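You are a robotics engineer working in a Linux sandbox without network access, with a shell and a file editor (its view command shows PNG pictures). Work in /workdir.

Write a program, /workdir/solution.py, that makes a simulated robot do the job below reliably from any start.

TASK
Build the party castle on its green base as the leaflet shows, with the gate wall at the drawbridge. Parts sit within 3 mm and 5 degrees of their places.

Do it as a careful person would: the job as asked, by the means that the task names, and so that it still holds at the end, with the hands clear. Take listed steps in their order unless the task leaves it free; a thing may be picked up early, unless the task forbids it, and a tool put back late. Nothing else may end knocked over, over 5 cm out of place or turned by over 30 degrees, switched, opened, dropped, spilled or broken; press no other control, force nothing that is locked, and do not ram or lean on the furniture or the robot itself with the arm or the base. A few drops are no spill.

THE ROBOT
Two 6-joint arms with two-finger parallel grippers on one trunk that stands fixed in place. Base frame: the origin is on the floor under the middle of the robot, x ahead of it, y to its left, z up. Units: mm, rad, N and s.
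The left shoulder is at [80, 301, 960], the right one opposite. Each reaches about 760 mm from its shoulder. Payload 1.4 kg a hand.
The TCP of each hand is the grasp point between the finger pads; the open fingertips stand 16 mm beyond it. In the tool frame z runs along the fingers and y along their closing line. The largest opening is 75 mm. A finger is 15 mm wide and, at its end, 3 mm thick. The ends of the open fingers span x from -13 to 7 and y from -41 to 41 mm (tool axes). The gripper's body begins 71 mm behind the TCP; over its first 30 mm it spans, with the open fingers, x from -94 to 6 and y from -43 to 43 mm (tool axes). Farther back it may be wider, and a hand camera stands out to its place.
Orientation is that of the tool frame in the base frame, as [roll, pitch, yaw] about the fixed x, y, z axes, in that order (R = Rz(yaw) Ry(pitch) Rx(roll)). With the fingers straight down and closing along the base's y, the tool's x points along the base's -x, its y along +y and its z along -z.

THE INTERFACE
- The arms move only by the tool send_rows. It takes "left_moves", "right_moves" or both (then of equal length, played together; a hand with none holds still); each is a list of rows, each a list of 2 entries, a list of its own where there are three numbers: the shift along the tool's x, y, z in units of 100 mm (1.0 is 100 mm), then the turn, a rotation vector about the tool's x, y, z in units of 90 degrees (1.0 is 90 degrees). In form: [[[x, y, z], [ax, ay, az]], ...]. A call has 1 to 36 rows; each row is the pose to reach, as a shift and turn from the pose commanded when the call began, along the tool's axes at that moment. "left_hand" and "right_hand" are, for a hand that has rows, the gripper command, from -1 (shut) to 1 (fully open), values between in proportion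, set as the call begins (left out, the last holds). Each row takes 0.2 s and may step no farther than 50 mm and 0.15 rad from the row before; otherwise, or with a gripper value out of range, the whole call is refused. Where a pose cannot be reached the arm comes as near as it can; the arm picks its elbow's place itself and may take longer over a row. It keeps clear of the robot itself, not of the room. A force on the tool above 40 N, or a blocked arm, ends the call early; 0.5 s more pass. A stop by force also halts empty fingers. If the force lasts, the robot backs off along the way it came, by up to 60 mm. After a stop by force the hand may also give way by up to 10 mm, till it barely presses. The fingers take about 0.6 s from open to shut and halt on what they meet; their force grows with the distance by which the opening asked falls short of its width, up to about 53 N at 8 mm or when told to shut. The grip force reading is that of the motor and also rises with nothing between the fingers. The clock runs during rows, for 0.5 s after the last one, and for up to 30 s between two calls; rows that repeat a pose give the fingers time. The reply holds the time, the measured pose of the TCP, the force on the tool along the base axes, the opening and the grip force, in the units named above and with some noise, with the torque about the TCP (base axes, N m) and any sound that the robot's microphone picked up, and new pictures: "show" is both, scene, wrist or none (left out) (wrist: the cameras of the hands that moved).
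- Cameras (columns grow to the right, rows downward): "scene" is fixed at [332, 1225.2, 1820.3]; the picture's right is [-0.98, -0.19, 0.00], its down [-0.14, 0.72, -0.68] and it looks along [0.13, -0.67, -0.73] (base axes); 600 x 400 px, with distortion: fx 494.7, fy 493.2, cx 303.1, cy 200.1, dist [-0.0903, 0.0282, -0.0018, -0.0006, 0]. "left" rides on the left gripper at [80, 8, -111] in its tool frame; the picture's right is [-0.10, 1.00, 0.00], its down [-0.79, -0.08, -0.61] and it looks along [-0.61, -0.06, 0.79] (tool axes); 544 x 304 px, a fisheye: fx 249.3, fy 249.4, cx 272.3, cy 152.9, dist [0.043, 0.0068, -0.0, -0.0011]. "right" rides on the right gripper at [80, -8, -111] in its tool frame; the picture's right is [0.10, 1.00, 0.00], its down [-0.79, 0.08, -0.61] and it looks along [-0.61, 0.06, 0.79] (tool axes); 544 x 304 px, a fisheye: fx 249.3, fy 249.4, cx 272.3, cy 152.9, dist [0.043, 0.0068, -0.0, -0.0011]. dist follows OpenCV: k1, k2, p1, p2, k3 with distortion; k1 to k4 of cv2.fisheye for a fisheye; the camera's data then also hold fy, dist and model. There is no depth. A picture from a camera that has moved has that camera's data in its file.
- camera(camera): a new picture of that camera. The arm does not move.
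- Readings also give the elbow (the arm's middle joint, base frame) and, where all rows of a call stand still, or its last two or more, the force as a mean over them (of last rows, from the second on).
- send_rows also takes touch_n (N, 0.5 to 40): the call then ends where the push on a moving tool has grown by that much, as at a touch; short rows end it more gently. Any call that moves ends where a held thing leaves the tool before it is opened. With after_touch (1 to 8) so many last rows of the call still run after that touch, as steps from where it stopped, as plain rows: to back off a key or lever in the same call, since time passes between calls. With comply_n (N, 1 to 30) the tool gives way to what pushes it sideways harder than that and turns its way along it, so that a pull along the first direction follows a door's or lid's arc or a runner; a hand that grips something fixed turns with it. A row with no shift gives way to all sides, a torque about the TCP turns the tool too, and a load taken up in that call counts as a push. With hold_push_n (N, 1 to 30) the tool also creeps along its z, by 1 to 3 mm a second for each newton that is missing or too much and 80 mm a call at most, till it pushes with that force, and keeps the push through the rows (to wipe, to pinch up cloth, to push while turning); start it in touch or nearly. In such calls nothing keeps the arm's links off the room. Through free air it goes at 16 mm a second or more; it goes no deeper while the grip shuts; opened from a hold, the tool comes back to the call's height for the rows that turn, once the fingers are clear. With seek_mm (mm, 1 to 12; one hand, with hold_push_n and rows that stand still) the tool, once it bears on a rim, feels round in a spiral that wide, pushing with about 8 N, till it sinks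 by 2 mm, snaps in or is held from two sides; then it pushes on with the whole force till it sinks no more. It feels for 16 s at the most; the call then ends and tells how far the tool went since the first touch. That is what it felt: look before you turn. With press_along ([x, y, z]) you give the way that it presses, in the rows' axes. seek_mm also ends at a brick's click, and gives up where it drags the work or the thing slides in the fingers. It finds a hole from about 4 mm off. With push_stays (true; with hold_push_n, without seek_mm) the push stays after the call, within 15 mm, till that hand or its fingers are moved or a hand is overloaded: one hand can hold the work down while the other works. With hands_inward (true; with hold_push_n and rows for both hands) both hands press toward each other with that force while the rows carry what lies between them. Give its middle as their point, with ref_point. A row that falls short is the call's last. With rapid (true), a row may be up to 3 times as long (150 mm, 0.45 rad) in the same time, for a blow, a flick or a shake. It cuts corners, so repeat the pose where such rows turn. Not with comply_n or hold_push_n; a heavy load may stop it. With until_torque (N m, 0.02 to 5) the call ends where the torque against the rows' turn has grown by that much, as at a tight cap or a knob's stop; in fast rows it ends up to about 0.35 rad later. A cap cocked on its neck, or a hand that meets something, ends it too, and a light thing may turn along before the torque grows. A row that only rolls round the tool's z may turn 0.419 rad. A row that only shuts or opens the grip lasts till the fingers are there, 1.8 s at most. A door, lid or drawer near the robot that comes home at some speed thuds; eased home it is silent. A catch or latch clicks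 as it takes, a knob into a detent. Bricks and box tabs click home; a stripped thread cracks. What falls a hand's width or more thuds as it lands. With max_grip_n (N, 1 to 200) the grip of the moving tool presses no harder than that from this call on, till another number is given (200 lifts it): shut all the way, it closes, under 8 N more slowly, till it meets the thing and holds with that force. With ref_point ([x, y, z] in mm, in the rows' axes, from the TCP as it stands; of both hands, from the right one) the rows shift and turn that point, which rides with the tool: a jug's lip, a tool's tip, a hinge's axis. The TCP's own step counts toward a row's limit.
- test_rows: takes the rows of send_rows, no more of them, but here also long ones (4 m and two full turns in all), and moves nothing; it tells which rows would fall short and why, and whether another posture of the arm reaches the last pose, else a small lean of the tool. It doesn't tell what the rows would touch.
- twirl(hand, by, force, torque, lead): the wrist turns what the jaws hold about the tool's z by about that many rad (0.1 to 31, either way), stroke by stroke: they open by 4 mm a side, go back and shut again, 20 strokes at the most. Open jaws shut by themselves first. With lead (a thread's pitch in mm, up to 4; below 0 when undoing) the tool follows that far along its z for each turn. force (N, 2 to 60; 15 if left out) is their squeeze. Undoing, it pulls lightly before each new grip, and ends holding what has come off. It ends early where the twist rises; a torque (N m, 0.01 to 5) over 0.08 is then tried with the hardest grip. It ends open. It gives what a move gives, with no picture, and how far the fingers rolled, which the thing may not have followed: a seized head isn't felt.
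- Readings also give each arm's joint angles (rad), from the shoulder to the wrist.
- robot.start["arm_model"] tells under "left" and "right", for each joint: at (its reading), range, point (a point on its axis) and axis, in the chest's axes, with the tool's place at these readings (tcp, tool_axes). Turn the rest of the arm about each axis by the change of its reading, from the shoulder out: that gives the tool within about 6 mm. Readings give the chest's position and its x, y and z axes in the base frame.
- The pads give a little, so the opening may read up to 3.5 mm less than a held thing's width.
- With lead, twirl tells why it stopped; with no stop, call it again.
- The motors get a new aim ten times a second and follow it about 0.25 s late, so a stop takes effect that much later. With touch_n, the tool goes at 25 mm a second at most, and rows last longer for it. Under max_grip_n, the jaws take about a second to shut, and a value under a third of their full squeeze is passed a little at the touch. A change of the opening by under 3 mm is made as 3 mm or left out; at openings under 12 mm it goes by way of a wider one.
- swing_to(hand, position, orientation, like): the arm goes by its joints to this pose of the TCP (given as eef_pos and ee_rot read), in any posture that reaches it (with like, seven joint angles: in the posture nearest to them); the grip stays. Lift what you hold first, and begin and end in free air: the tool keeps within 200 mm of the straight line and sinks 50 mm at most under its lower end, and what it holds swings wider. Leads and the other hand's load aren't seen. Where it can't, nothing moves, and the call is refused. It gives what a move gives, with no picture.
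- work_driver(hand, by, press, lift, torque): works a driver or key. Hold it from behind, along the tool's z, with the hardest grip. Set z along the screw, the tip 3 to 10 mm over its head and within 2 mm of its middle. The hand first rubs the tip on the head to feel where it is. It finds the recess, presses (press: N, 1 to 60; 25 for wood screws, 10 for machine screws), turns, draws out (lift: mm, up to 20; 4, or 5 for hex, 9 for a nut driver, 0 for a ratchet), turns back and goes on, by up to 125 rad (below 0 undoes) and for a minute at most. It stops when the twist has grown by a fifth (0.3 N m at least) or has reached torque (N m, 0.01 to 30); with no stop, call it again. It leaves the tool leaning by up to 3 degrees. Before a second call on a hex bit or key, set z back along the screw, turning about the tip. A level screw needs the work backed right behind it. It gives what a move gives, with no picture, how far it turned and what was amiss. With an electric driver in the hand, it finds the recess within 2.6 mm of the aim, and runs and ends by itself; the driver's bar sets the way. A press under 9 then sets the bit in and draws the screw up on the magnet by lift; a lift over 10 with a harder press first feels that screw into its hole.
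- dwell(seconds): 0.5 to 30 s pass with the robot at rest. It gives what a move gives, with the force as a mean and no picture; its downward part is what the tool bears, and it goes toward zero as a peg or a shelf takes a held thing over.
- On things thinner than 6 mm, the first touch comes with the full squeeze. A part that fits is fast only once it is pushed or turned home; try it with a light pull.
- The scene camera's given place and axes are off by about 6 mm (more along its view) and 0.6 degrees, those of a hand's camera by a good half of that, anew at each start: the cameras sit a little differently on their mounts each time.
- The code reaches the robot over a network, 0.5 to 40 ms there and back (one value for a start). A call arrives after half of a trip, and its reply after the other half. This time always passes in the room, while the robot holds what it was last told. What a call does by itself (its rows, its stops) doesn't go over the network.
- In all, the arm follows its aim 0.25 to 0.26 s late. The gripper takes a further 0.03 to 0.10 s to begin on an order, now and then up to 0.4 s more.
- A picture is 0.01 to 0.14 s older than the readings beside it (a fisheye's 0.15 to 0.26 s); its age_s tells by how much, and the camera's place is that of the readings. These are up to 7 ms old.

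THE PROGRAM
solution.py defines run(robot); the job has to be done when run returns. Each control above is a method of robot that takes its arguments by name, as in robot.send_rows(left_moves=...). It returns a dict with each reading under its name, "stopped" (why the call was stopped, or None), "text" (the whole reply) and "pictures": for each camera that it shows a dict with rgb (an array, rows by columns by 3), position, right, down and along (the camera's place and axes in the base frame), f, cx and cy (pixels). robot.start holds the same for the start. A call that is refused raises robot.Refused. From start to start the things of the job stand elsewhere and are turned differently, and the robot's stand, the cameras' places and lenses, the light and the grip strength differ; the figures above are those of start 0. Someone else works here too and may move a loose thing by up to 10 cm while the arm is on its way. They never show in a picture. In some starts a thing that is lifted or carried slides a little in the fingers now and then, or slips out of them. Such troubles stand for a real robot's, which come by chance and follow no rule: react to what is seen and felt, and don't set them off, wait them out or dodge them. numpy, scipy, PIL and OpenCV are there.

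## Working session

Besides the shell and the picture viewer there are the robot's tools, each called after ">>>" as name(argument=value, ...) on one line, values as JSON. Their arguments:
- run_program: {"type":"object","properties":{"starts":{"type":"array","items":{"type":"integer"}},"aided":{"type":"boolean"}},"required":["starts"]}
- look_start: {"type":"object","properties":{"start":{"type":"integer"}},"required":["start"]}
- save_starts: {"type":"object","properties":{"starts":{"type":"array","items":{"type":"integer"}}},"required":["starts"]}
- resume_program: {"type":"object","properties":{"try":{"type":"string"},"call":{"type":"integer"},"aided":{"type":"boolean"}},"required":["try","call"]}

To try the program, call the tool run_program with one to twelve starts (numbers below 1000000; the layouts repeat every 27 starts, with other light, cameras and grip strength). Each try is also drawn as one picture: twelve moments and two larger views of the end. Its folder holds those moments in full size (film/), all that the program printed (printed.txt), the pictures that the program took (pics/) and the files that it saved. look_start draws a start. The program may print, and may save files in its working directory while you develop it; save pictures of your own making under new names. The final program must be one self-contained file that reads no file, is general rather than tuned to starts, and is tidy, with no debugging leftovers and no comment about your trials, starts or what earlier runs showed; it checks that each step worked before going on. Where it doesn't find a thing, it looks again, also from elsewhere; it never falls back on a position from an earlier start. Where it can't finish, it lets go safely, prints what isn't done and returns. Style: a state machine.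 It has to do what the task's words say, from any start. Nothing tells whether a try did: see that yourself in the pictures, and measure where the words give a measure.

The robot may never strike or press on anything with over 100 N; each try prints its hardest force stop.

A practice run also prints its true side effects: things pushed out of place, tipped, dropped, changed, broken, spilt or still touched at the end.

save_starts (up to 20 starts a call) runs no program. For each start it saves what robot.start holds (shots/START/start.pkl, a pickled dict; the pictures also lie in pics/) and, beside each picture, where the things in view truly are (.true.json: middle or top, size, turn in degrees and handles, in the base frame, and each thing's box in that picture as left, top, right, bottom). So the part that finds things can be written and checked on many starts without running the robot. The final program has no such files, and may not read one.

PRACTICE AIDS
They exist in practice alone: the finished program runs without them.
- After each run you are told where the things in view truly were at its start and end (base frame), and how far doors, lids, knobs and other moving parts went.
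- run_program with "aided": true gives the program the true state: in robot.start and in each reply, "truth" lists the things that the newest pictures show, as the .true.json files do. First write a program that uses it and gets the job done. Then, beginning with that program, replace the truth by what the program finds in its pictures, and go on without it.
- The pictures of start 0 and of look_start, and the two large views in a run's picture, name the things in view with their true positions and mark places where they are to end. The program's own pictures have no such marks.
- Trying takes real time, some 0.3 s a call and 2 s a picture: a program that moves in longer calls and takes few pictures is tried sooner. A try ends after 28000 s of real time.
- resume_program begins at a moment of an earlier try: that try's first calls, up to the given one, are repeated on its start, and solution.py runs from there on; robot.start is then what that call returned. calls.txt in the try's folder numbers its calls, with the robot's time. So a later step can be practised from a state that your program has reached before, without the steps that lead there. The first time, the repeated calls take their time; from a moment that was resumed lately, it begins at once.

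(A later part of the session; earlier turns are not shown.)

View /workdir/viz/m0.png

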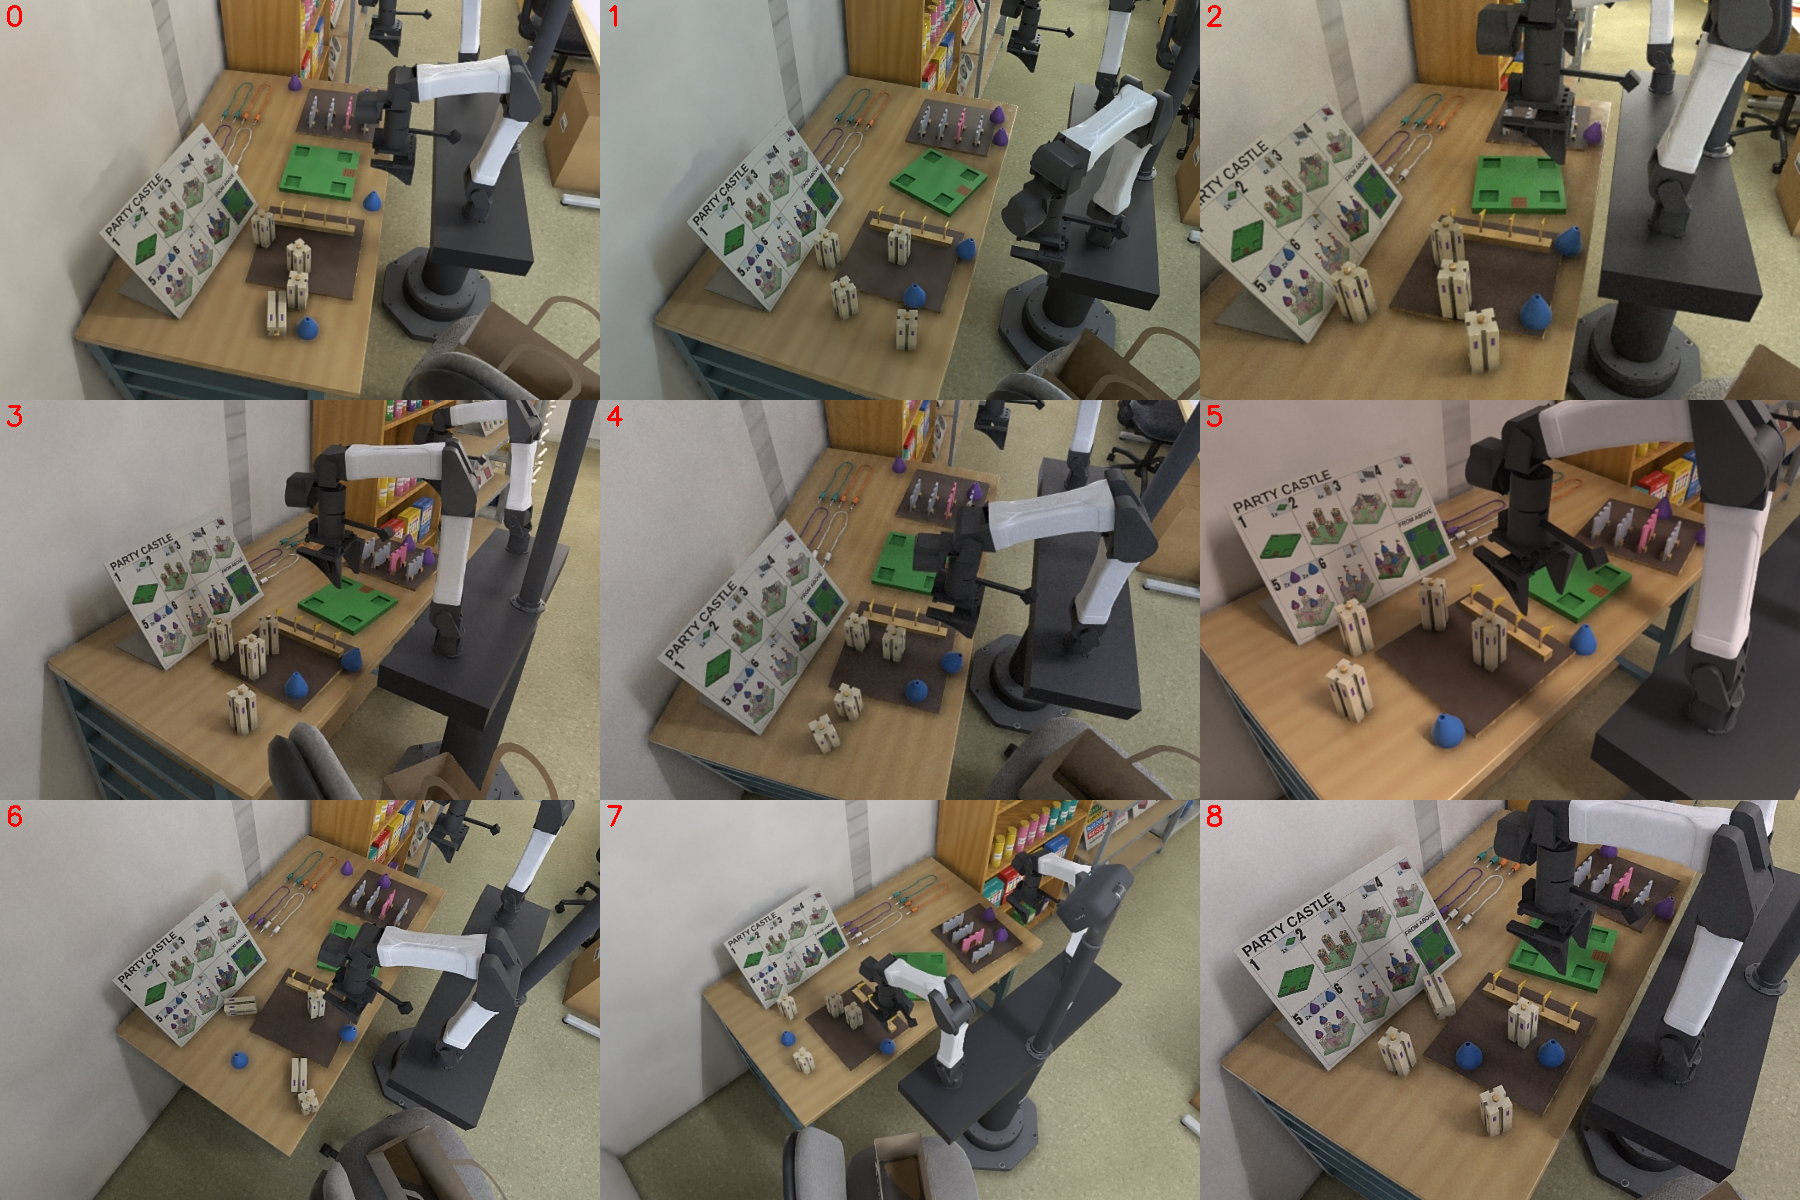

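View /workdir/viz/m1.png

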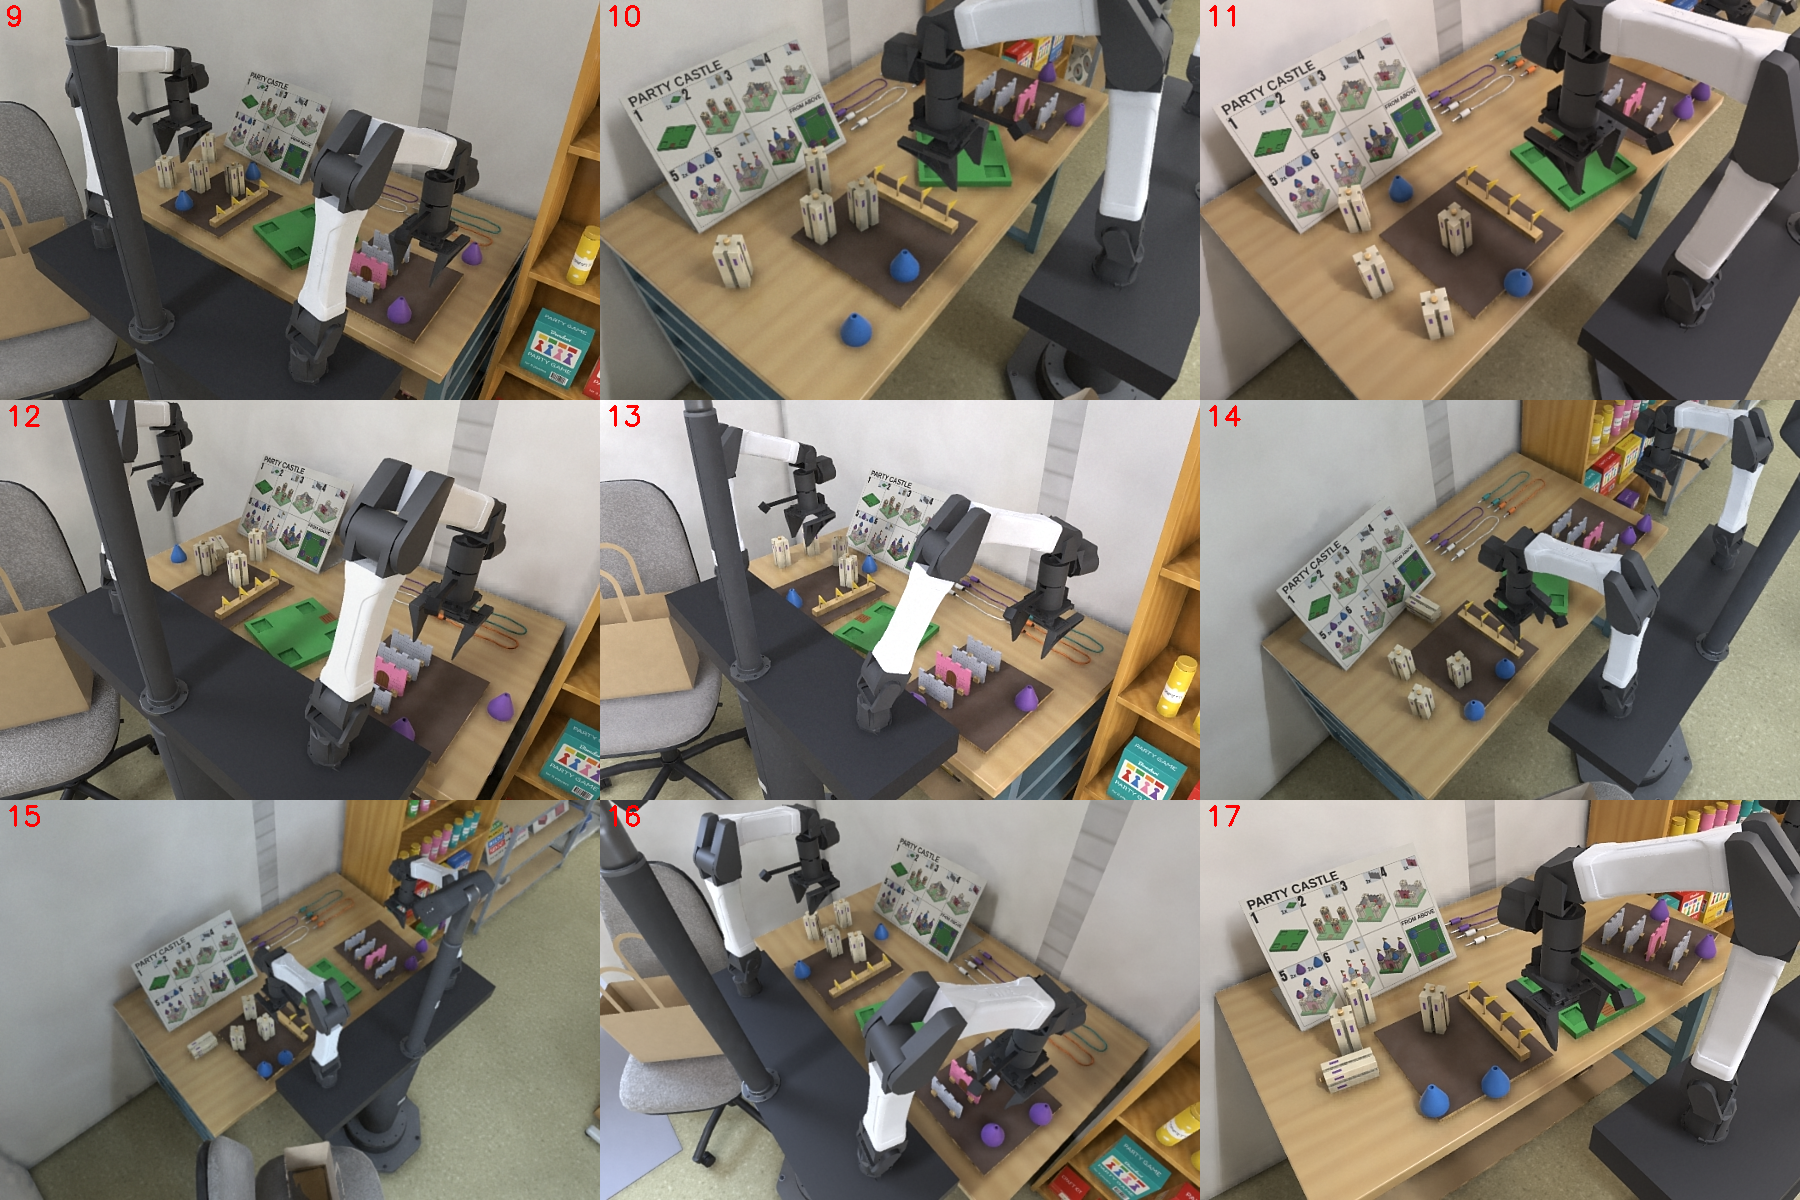

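View /workdir/viz/m2.png

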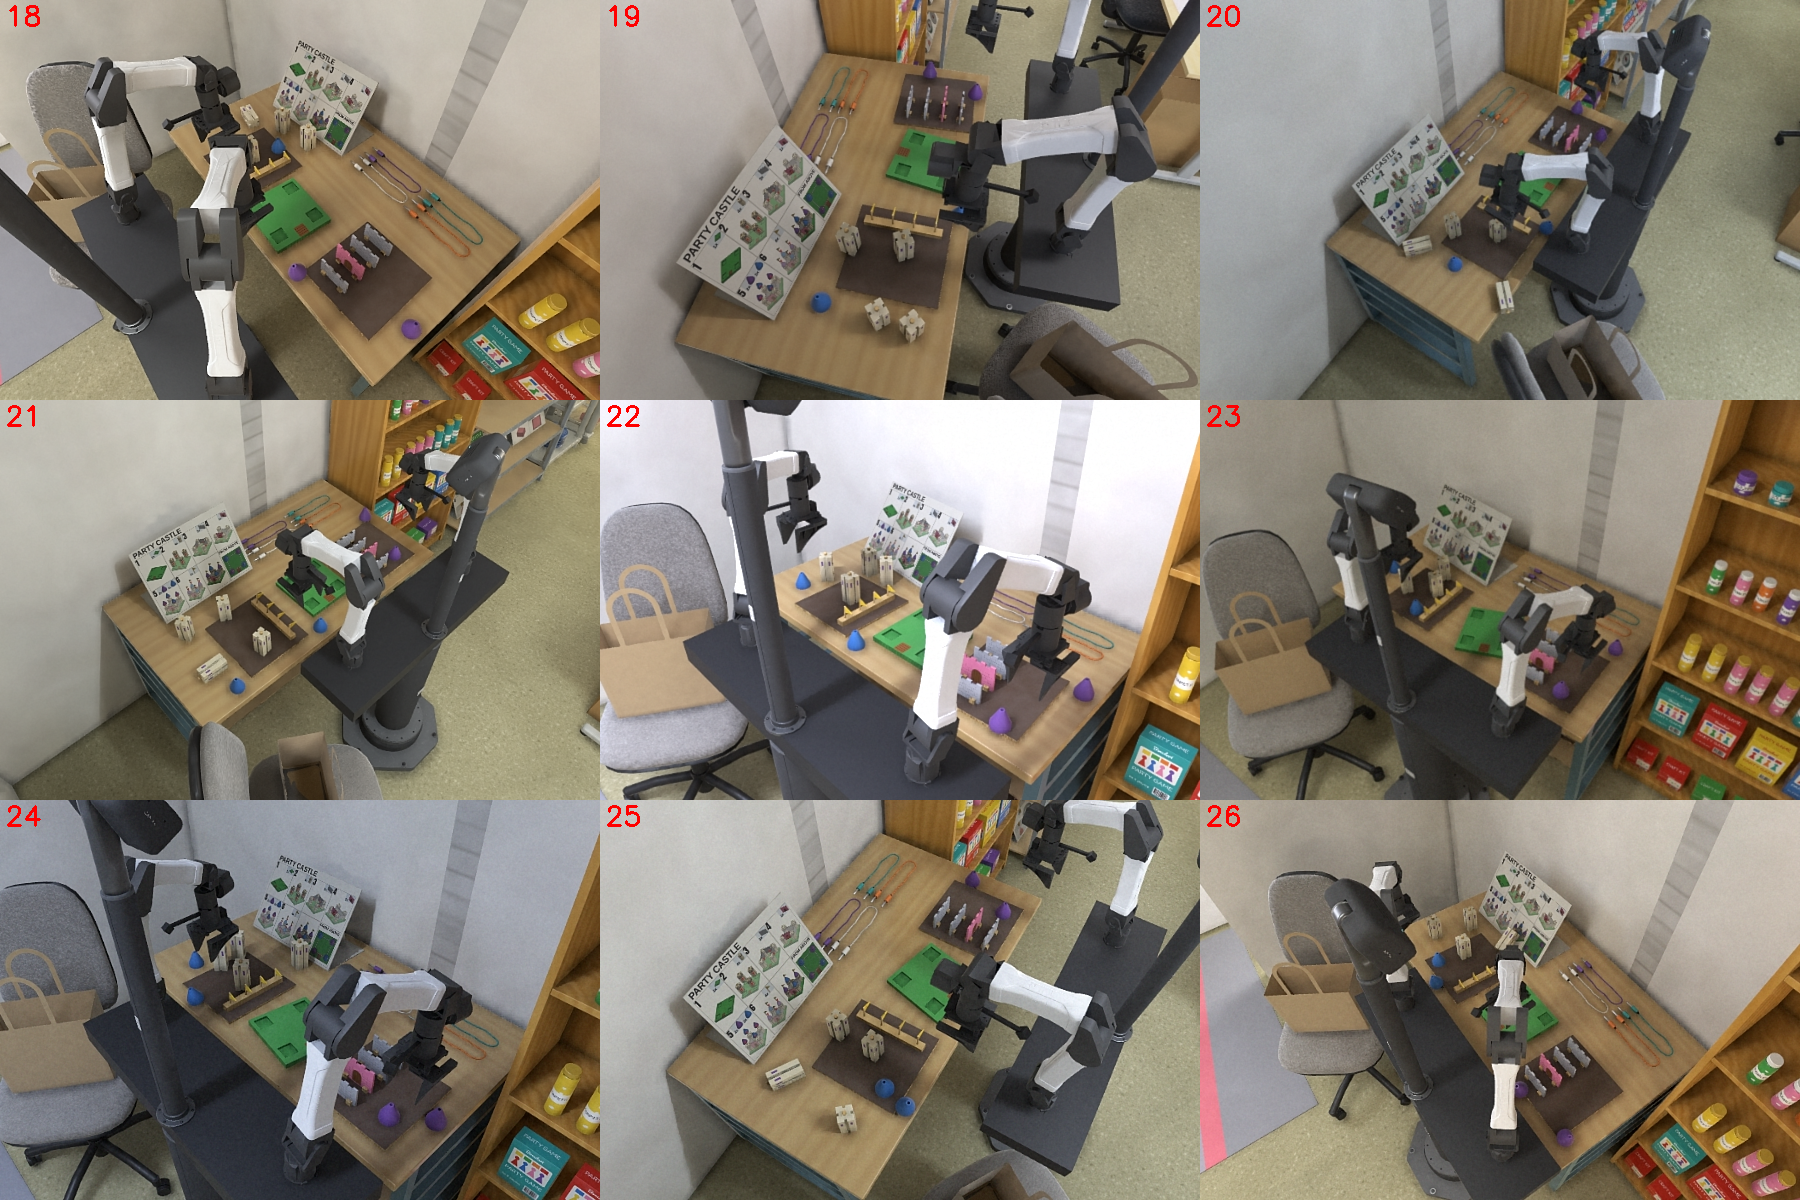

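```bash
cd /workdir; mkdir -p dev; cat > dev/base_lib.py <<'E'
import numpy as np, cv2, pickle, time
from scipy.spatial.transform import Rotation as Rot
np.set_printoptions(precision=2, suppress=True, linewidth=200)
DOWN=np.diag([-1.,1,-1])
def Rz(a): return Rot.from_euler('z',a,degrees=True).as_matrix()
def Ry(a): return Rot.from_euler('y',a,degrees=True).as_matrix()
def Rx(a): return Rot.from_euler('x',a,degrees=True).as_matrix()
def pose(r,h): return np.array(r[h+'_eef_pos'],float), Rot.from_euler('xyz',r[h+'_ee_rot']).as_matrix()
class B:
    def __init__(s,robot):
        s.r=robot; s.last=robot.start
        s.cmd={h:pose(robot.start,h) for h in ('left','right')}
        s.log=[]
    def go(s,h,p,R,step=40,hold=1,**kw):
        p0,R0=s.cmd[h]; p=np.array(p,float)
        d=R0.T@(p-p0); w=Rot.from_matrix(R0.T@R).as_rotvec()
        n=int(max(1,np.ceil(np.linalg.norm(d)/step),np.ceil(np.linalg.norm(w)/0.13)))
        rows=[[list(d*k/n/100),list(w*k/n/(np.pi/2))] for k in list(range(1,n+1))+[n]*hold]
        s.last=s.r.send_rows(**{h+'_moves':rows},**kw)
        s.cmd[h]=(p,R)
        pm,Rm=pose(s.last,h)
        print('go',h,p,'err',pm-p,np.degrees(Rot.from_matrix(Rm@R.T).as_rotvec()),'F',s.last[h+'_contact_force'],'q',s.last[h+'_joint angles'],'w',s.last[h+'_grip_width'],s.last['stopped'],'t',s.last['clock'])
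        s.log.append(s.last)
        return s.last
    def pic(s,c):
        r=s.r.camera(camera=c); s.log.append(r); return r
E
cat dev/base_lib.py - > solution.py <<'E'
def run(robot):
    b=B(robot)
    t=time.time()
    r=b.go('left',[450,330,980],Rz(20)@Ry(-30)@DOWN,hold=3,show='wrist')
    print(r['text']); print(r.keys())
    r=b.go('left',[620,400,980],Rz(25)@Ry(-15)@DOWN,hold=3,show='wrist')
    r=b.go('left',[680,400,1000],Rz(15)@Ry(-15)@DOWN,hold=3,show='wrist')
    r=b.go('left',[660,500,1000],Rz(20)@Ry(-15)@DOWN,hold=3,show='wrist')
    r=b.go('left',[500,480,950],Rz(0)@DOWN,hold=3,show='wrist')
    r=b.go('left',[420,330,900],Rz(0)@DOWN,hold=3,show='wrist')
    r=b.go('left',[480,100,860],Rz(0)@DOWN,hold=3,show='wrist')
    r=b.go('left',[450,160,800],Rz(0)@DOWN,hold=3,show='wrist')
    r=b.go('left',[350,300,950],Rz(0)@DOWN,hold=3)
    r=b.go('right',[400,-155,880],Rz(0)@DOWN,hold=3,show='wrist')
    r=b.go('right',[400,-300,840],Rz(0)@DOWN,hold=3,show='wrist')
    r=b.pic('right'); print(r['text']); print(r.keys())
    print(robot.test_rows(right_moves=[[[-4,0,0],[0,0,0]],[[-6,0,0],[0,0,0]]]))
    print(time.time()-t)
    pickle.dump(b.log,open('log.pkl','wb'))
E
```

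```text
(no output)
```

>>> run_program(starts=[0], aided=true)

```text
start 0: the program ran to its end; ended at 21 s after 13 calls; force stops 0; side effects: none; picture: runs/003_start0/film.png
truly, at the start (base frame, mm): castle base middle [500.0, 100.0, 739.0], turned -90.0 degrees; castle tower middle [474.0, 573.0, 785.0], turned 91.0 degrees; castle wall middle [511.0, -155.0, 770.0], turned -90.0 degrees; tower roof middle [436.0, 648.0, 757.0], turned 170.0 degrees; castle flag middle [387.0, 313.0, 769.0], turned -90.0 degrees; castle tower middle [490.0, 486.0, 794.0], turned 140.0 degrees; castle wall middle [387.0, -155.0, 770.0], turned -90.0 degrees; tower roof middle [402.0, -300.0, 766.0], turned -147.0 degrees; castle flag middle [449.0, 313.0, 769.0], turned -90.0 degrees; castle tower middle [513.0, 633.0, 752.0], turned 13.0 degrees; castle wall middle [573.0, -155.0, 770.0], turned -90.0 degrees; tower roof middle [680.0, -348.0, 757.0], turned -140.0 degrees; castle flag middle [511.0, 313.0, 769.0], turned -90.0 degrees; castle tower middle [604.0, 404.0, 794.0], turned -18.0 degrees; gate wall middle [449.0, -155.0, 778.0], turned -90.0 degrees; tower roof middle [327.0, 205.0, 757.0], turned -148.0 degrees
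truly, at the end (base frame, mm): castle base middle [500.0, 100.0, 739.0], turned -90.0 degrees; castle tower middle [474.0, 573.0, 785.0], turned 91.0 degrees; castle wall middle [511.0, -155.0, 770.0], turned -90.0 degrees; tower roof middle [436.0, 648.0, 757.0], turned 170.0 degrees; castle flag middle [387.0, 313.0, 769.0], turned -90.0 degrees; castle tower middle [490.0, 486.0, 794.0], turned 140.0 degrees; castle wall middle [387.0, -155.0, 770.0], turned -90.0 degrees; tower roof middle [402.0, -300.0, 766.0], turned -147.0 degrees; castle flag middle [449.0, 313.0, 769.0], turned -90.0 degrees; castle tower middle [513.0, 633.0, 752.0], turned 13.0 degrees; castle wall middle [573.0, -155.0, 770.0], turned -90.0 degrees; tower roof middle [680.0, -348.0, 757.0], turned -140.0 degrees; castle flag middle [511.0, 313.0, 769.0], turned -90.0 degrees; castle tower middle [604.0, 404.0, 794.0], turned -18.0 degrees; gate wall middle [449.0, -155.0, 778.0], turned -90.0 degrees; tower roof middle [327.0, 205.0, 757.0], turned -148.0 degrees
 from here)', 'right hand would fall short': 'row 1, 2 (row 1: joint 4 at its end (1 is at the shoulder); short by 262.0 mm and 0.0 rad; no clear posture reaches the last pose from here)', 'truth': [{'name': 'castle base', 'centre': [500.0, 100.0, 739.0], 'size': [210.0, 220.0, 18.0], 'yaw': -90.0, 'tilt': 0, 'foot_top_z': [730.0, 748.0]}, {'name': 'castle tower', 'centre': [474.0, 573.0, 785.0], 'size': [44.0, 44.0, 110.0], 'yaw': 91.0, 'tilt': 0, 'foot_top_z': [730.0, 840.0]}, {'name': 'castle wall', 'centre': [511.0, -155.0, 770.0], 'size': [106.0, 6.0, 62.0], 'yaw': -90.0, 'tilt': 0, 'foot_top_z': [739.0, 801.0]}, {'name': 'tower roof', 'centre': [436.0, 648.0, 757.0], 'size': [54.0, 54.0, 54.0], 'yaw': 170.0, 'tilt': 0, 'foot_top_z':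 [730.0, 784.0]}, {'name': 'castle flag', 'centre': [387.0, 313.0, 769.0], 'size': [37.0, 5.0, 62.0], 'yaw': -90.0, 'tilt': 3, 'foot_top_z': [737.0, 801.0]}, {'name': 'castle tower', 'centre': [490.0, 486.0, 794.0], 'size': [44.0, 44.0, 110.0], 'yaw': 140.0, 'tilt': 0, 'foot_top_z': [739.0, 849.0]}, {'name': 'castle wall', 'centre': [387.0, -155.0, 770.0], 'size': [106.0, 6.0, 62.0], 'yaw': -90.0, 'tilt': 0, 'foot_top_z': [739.0, 801.0]}, {'name': 'tower roof', 'centre': [402.0, -300.0, 766.0], 'size': [54.0, 54.0, 54.0], 'yaw': -147.0, 'tilt': 0, 'foot_top_z': [739.0, 793.0]}, {'name': 'castle flag', 'centre': [449.0, 313.0, 769.0], 'size': [37.0, 5.0, 62.0], 'yaw': -90.0, 'tilt': 3, 'foot_top_z': [737.0, 801.0]}, {'name': 'castle tower', 'centre': [513.0, 633.0, 752.0], 'size': [44.0, 44.0, 110.0], 'yaw': 13.0, 'tilt': 90, 'foot_top_z': [730.0, 774.0]}, {'name': 'castle wall', 'centre': [573.0, -155.0, 770.0], 'size': [106.0, 6.0, 62.0], 'yaw': -90.0, 'tilt': 0, 'foot_top_z': [739.0, 801.0]}, {'name': 'tower roof', 'centre': [680.0, -348.0, 757.0], 'size': [54.0, 54.0, 54.0], 'yaw': -140.0, 'tilt': 0, 'foot_top_z': [730.0, 784.0]}, {'name': 'castle flag', 'centre': [511.0, 313.0, 769.0], 'size': [37.0, 5.0, 62.0], 'yaw': -90.0, 'tilt': 3, 'foot_top_z': [737.0, 801.0]}, {'name': 'castle tower', 'centre': [604.0, 404.0, 794.0], 'size': [44.0, 44.0, 110.0], 'yaw': -18.0, 'tilt': 0, 'foot_top_z': [739.0, 849.0]}, {'name': 'gate wall', 'centre': [449.0, -155.0, 778.0], 'size': [106.0, 6.0, 78.0], 'yaw': -90.0, 'tilt': 0, 'foot_top_z': [739.0, 817.0]}, {'name': 'tower roof', 'centre': [327.0, 205.0, 757.0], 'size': [54.0, 54.0, 54.0], 'yaw': -148.0, 'tilt': 0, 'foot_top_z': [730.0, 784.0]}], 'pictures': {}}
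12.018998861312866
```

```bash
cd /workdir; ls runs runs/003_start0 runs/003_start0/*/; head -c 6000 runs/003_start0/printed.txt; cat runs/003_start0/calls.txt | cut -c1-200
```

```text
runs:
003_start0

runs/003_start0:
calls.txt
film
film.png
log.pkl
pics
printed.txt
solution.py

runs/003_start0/film/:
00_0s.png
01_0s.png
02_6s.png
03_6s.png
04_6s.png
05_13s.png
06_13s.png
07_19s.png
08_19s.png
09_19s.png
10_21s.png
11_21s.png

runs/003_start0/pics/:
000_left.json
000_left.png
000_right.json
000_right.png
000_scene.json
000_scene.png
001_left.json
001_left.png
002_left.json
002_left.png
003_left.json
003_left.png
004_left.json
004_left.png
006_left.json
006_left.png
007_left.json
007_left.png
008_left.json
008_left.png
010_left.json
010_left.png
012_right.json
012_right.png
014_right.json
014_right.png
015_right.json
015_right.png
go left [450. 330. 980.] err [-7.  -2.5 -2.1] [-0.35  0.94 -1.24] F [-6.1, 0.2, -1.9] q [-0.04, 0.14, 0.0, 1.716, 0.798, 1.71, 0.253] w 74.9 None t 2.4
clock: 2.4
left_eef_pos: [443.0, 327.5, 977.9]
left_ee_rot: [3.142, 0.506, -2.814]
left_contact_force: [-6.1, 0.2, -1.9]
left_mean force: [-5.33, 0.1, -2.24]
left_torque: [-0.02, 0.08, -0.08]
left_grip_width: 74.9
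left_finger_force: 0.1
left_joint angles: [-0.04, 0.14, 0.0, 1.716, 0.798, 1.71, 0.253]
left_elbow: [117.0, 301.9, 1221.0]
right_eef_pos: [315.8, -348.1, 944.4]
right_ee_rot: [-3.135, -0.019, 3.131]
right_contact_force: [0.8, 0.1, -1.0]
right_mean force: [-0.23, 0.34, -0.24]
right_torque: [-0.01, -0.02, 0.02]
right_grip_width: 74.9
right_finger_force: 0.2
right_joint angles: [-0.154, 0.148, 0.0, 1.813, 1.201, 1.581, -0.143]
right_elbow: [117.9, -308.8, 1221.0]
left joints allow a turn about the tool's z of: [2.443, -1.745]
chest position: [0.1, -0.4, 959.9]
chest axes: [[1.0, 0.0, 0.0], [0.0, 1.0, 0.0], [0.0, 0.0, 1.0]]
dict_keys(['stopped', 'text', 'clock', 'left_eef_pos', 'left_ee_rot', 'left_contact_force', 'left_mean force', 'left_torque', 'left_grip_width', 'left_finger_force', 'left_joint angles', 'left_elbow', 'right_eef_pos', 'right_ee_rot', 'right_contact_force', 'right_mean force', 'right_torque', 'right_grip_width', 'right_finger_force', 'right_joint angles', 'right_elbow', "left joints allow a turn about the tool's z of", 'chest position', 'chest axes', 'truth', 'pictures'])
go left [620. 400. 980.] err [-51.9 -24.    8.8] [ 3.44 -8.14 -1.77] F [-9.7, -2.2, -3.0] q [-0.136, 0.923, 0.0, 0.449, 1.368, 1.676, 0.25] w 74.9 None t 3.7
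go left [ 680.  400. 1000.] err [-94.2 -22.2  -2.8] [  2.66 -12.63   8.17] F [-5.8, -0.4, -2.3] q [-0.136, 0.97, 0.0, 0.339, 1.356, 1.67, 0.248] w 74.9 None t 4.4
go left [ 660.  500. 1000.] err [-136.1  -25.9  -30.4] [ 1.53 -3.47  8.61] F [4.4, 1.8, 0.2] q [-0.356, 0.862, 0.0, 0.628, 1.326, 1.618, 0.136] w 74.9 None t 6.2
go left [500. 480. 950.] err [-124.7  -48.   -39.1] [ 1.67 -3.62  8.16] F [7.4, 1.9, 0.5] q [-0.363, 0.393, 0.0, 1.621, 1.059, 1.581, -0.222] w 74.9 None t 8.3
go left [420. 330. 900.] err [-99.1 -56.9 -47. ] [ 1.24 -3.83  7.  ] F [5.1, 0.4, -1.0] q [0.087, 0.192, 0.0, 2.131, 0.756, 1.602, 0.209] w 74.9 None t 10.4
go left [480. 100. 860.] err [-64.1 -45.1 -38.6] [ 0.61 -5.48  7.15] F [-7.4, 6.0, -0.4] q [0.564, 0.799, 0.0, 1.33, 0.942, 1.635, 0.686] w 74.9 None t 13.0
go left [450. 160. 800.] err [-76.9 -52.9 -43. ] [ 1.51 -2.49  7.11] F [2.2, -3.5, 1.9] q [0.503, 0.744, 0.0, 1.731, 0.642, 1.616, 0.627] w 74.9 None t 14.7
go left [350. 300. 950.] err [-92.8 -70.  -50.2] [ 1.4  -5.71  7.87] F [1.7, -2.0, 0.2] q [0.298, -0.119, 0.0, 2.248, 0.927, 1.63, 0.435] w 74.9 None t 17.1
go right [ 400. -155.  880.] err [-2.7 -1.6  2.1] [ 0.15 -0.11  0.49] F [-6.8, -2.9, -1.2] q [0.36, 0.567, 0.0, 1.485, 1.087, 1.569, 0.351] w 74.9 None t 19.4
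go right [ 400. -300.  840.] err [-1.4  0.2 -4.2] [-0.31  1.15 -0.72] F [6.9, -0.1, -0.7] q [0.002, 0.559, 0.0, 1.698, 0.904, 1.576, 0.012] w 74.9 None t 21.4
taken
dict_keys(['stopped', 'text', 'taken', 'truth', 'pictures'])
{'stopped': None, 'text': 'right hand would fall short: row 1, 2 (row 1: joint 4 at its end (1 is at the shoulder); short by 262.0 mm and 0.0 rad; no clear posture reaches the last pose from here)', 'right hand would fall short': 'row 1, 2 (row 1: joint 4 at its end (1 is at the shoulder); short by 262.0 mm and 0.0 rad; no clear posture reaches the last pose from here)', 'truth': [{'name': 'castle base', 'centre': [500.0, 100.0, 739.0], 'size': [210.0, 220.0, 18.0], 'yaw': -90.0, 'tilt': 0, 'foot_top_z': [730.0, 748.0]}, {'name': 'castle tower', 'centre': [474.0, 573.0, 785.0], 'size': [44.0, 44.0, 110.0], 'yaw': 91.0, 'tilt': 0, 'foot_top_z': [730.0, 840.0]}, {'name': 'castle wall', 'centre': [511.0, -155.0, 770.0], 'size': [106.0, 6.0, 62.0], 'yaw': -90.0, 'tilt': 0, 'foot_top_z': [739.0, 801.0]}, {'name': 'tower roof', 'centre': [436.0, 648.0, 757.0], 'size': [54.0, 54.0, 54.0], 'yaw': 170.0, 'tilt': 0, 'foot_top_z': [730.0, 784.0]}, {'name': 'castle flag', 'centre': [387.0, 313.0, 769.0], 'size': [37.0, 5.0, 62.0], 'yaw': -90.0, 'tilt': 3, 'foot_top_z': [737.0, 801.0]}, {'name': 'castle tower', 'centre': [490.0, 486.0, 794.0], 'size': [44.0, 44.0, 110.0], 'yaw': 140.0, 'tilt': 0, 'foot_top_z': [739.0, 849.0]}, {'name': 'castle wall', 'centre': [387.0, -155.0, 770.0], 'size': [106.0, 6.0, 62.0], 'yaw': -90.0, 'tilt': 0, 'foot_top_z': [739.0, 801.0]}, {'name': 'tower roof', 'centre': [402.0, -300.0, 766.0], 'size': [54.0, 54.0, 54.0], 'yaw': -147.0, 'tilt': 0, 'foot_top_z': [739.0, 793.0]}, {'name': 'castle flag', 'centre': [449.0, 313.0, 769.0],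 'size': [37.0, 5.0, 62.0], 'yaw': -90.0, 'tilt': 3, 'foot_top_z': [737.0, 801.0]}, {'name': 'castle tower', 'centre': [513.0, 633.0, 752.0], 'size': [44.0, 44.0, 110.0], 'yaw': 13.0, 'tilt': 90, 'foot_top_z': [730.0, 774.0]}, {'name': 'castle wall', 'centre': [573.0, -155.0, 770.0], 'size': [106.0, 6.0, 62.0], 'yaw': -90.0, 'tilt': 0, 'foot_top_z': [739.0, 801.0]}, {'name': 'tower roof', 'centre': [680.0, -348.0, 757.0], 'size': [54.0, 54.0, 54.0], 'yaw': -140.0, 'tilt': 0, 'foot_top_z': [730.0, 784.0]}, {'name': 'castle flag', 'centre': [511.0, 313.0, 769.0], 'size': [37.0, 5.0, 62.0], 'yaw': -90.0, 'tilt': 3, 'foot_top_z': [737.0, 801.0]}, {'name': 'castle tower', 'centre': [604.0, 404.0, 794.0], 'size': [44.0, 44.0, 110.0], 'yaw': -18.0, 'tilt': 0, 'foot_top_z': [739.0, 849.0]}, {'name': 'gate wall', 'centre': [449.0, -155.0, 778.0], 'size': [106.0, 6.0, 78.0], 'yaw': -90.0, 'tilt': 0, 'foot_top_z': [739.0, 817.0]}, {'name': 'tower roof', 'centre': [327.0, 205.0, 757.0], 'size': [54.0, 54.0, 54.0], 'yaw': -148.0, 'tilt': 0, 'foot_top_z': [730.0, 784.0]}], 'pictures': {}}
12.018998861312866
1 2.4 s send_rows
2 3.7 s send_rows
3 4.4 s send_rows
4 6.2 s send_rows
5 8.3 s send_rows
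6 10.4 s send_rows
7 13.0 s send_rows
8 14.7 s send_rows
9 17.1 s send_rows
10 19.4 s send_rows
11 21.4 s send_rows
12 21.4 s camera
13 21.4 s test_rows
```

View /workdir/runs/003_start0/film.png

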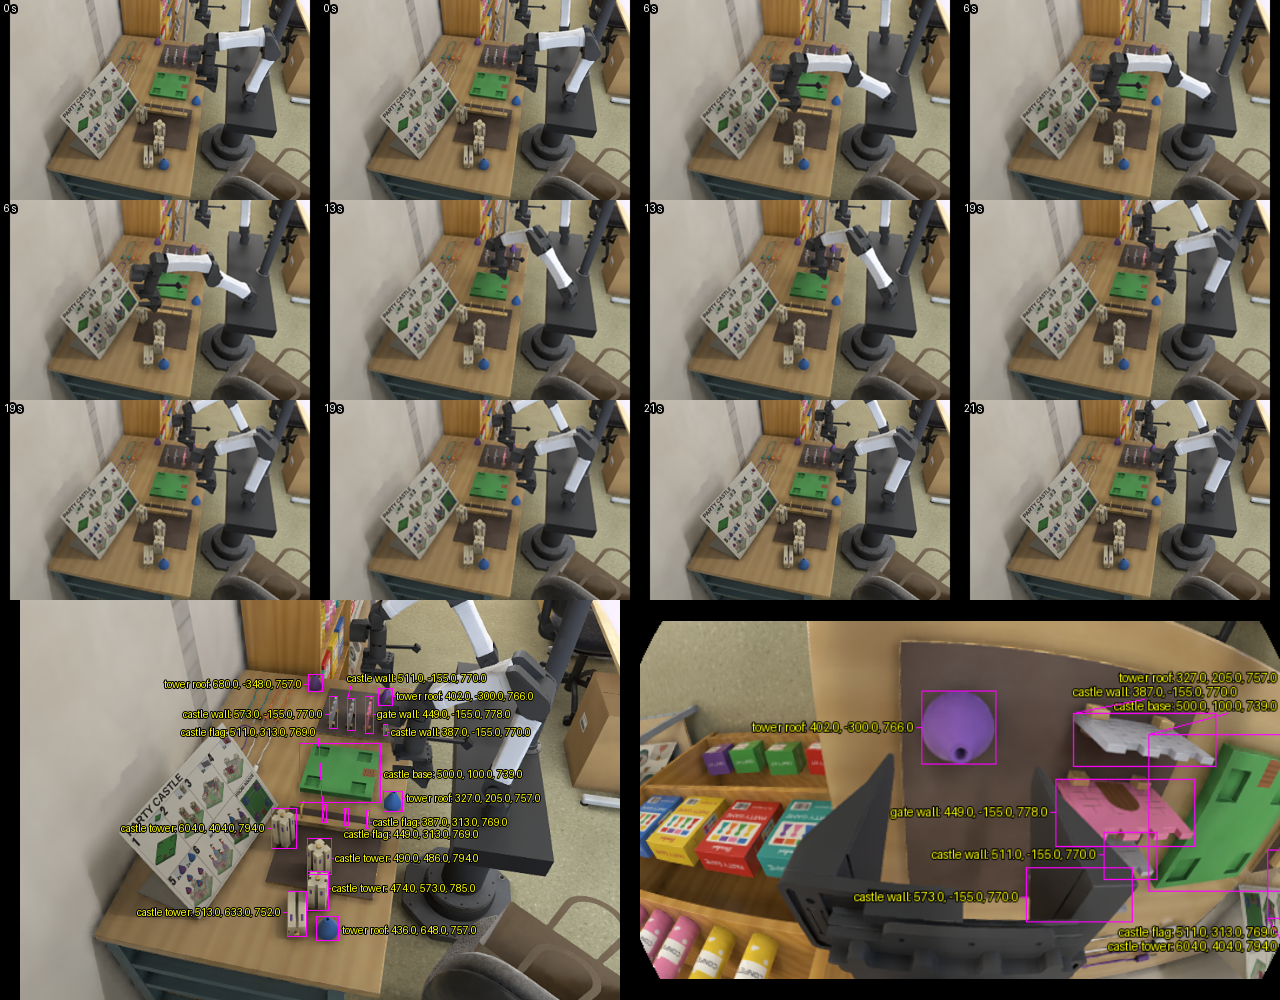

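```bash
cd /workdir; cat > dev/show.py <<'E'
import sys,cv2,numpy as np,glob
# usage: show.py out scale cols flip files...
out=sys.argv[1]; sc=float(sys.argv[2]); cols=int(sys.argv[3]); flip=int(sys.argv[4])
ims=[]
for f in sys.argv[5:]:
    im=cv2.imread(f)
    if flip: im=im[::-1,::-1].copy()
    im=cv2.resize(im,None,fx=sc,fy=sc,interpolation=cv2.INTER_CUBIC)
    cv2.putText(im,f.split('/')[-1][:-4],(3,14),0,0.5,(0,255,255),1)
    ims.append(im)
H=max(i.shape[0] for i in ims);W=max(i.shape[1] for i in ims)
ims=[cv2.copyMakeBorder(i,0,H-i.shape[0],0,W-i.shape[1],0) for i in ims]
while len(ims)%cols: ims.append(np.zeros_like(ims[0]))
cv2.imwrite(out,np.vstack([np.hstack(ims[i:i+cols]) for i in range(0,len(ims),cols)]))
E
python3 dev/show.py viz/a.png 1.7 2 1 runs/003_start0/pics/00[1-8]_left.png runs/003_start0/pics/010_left.png
```

```text
(no output)
```

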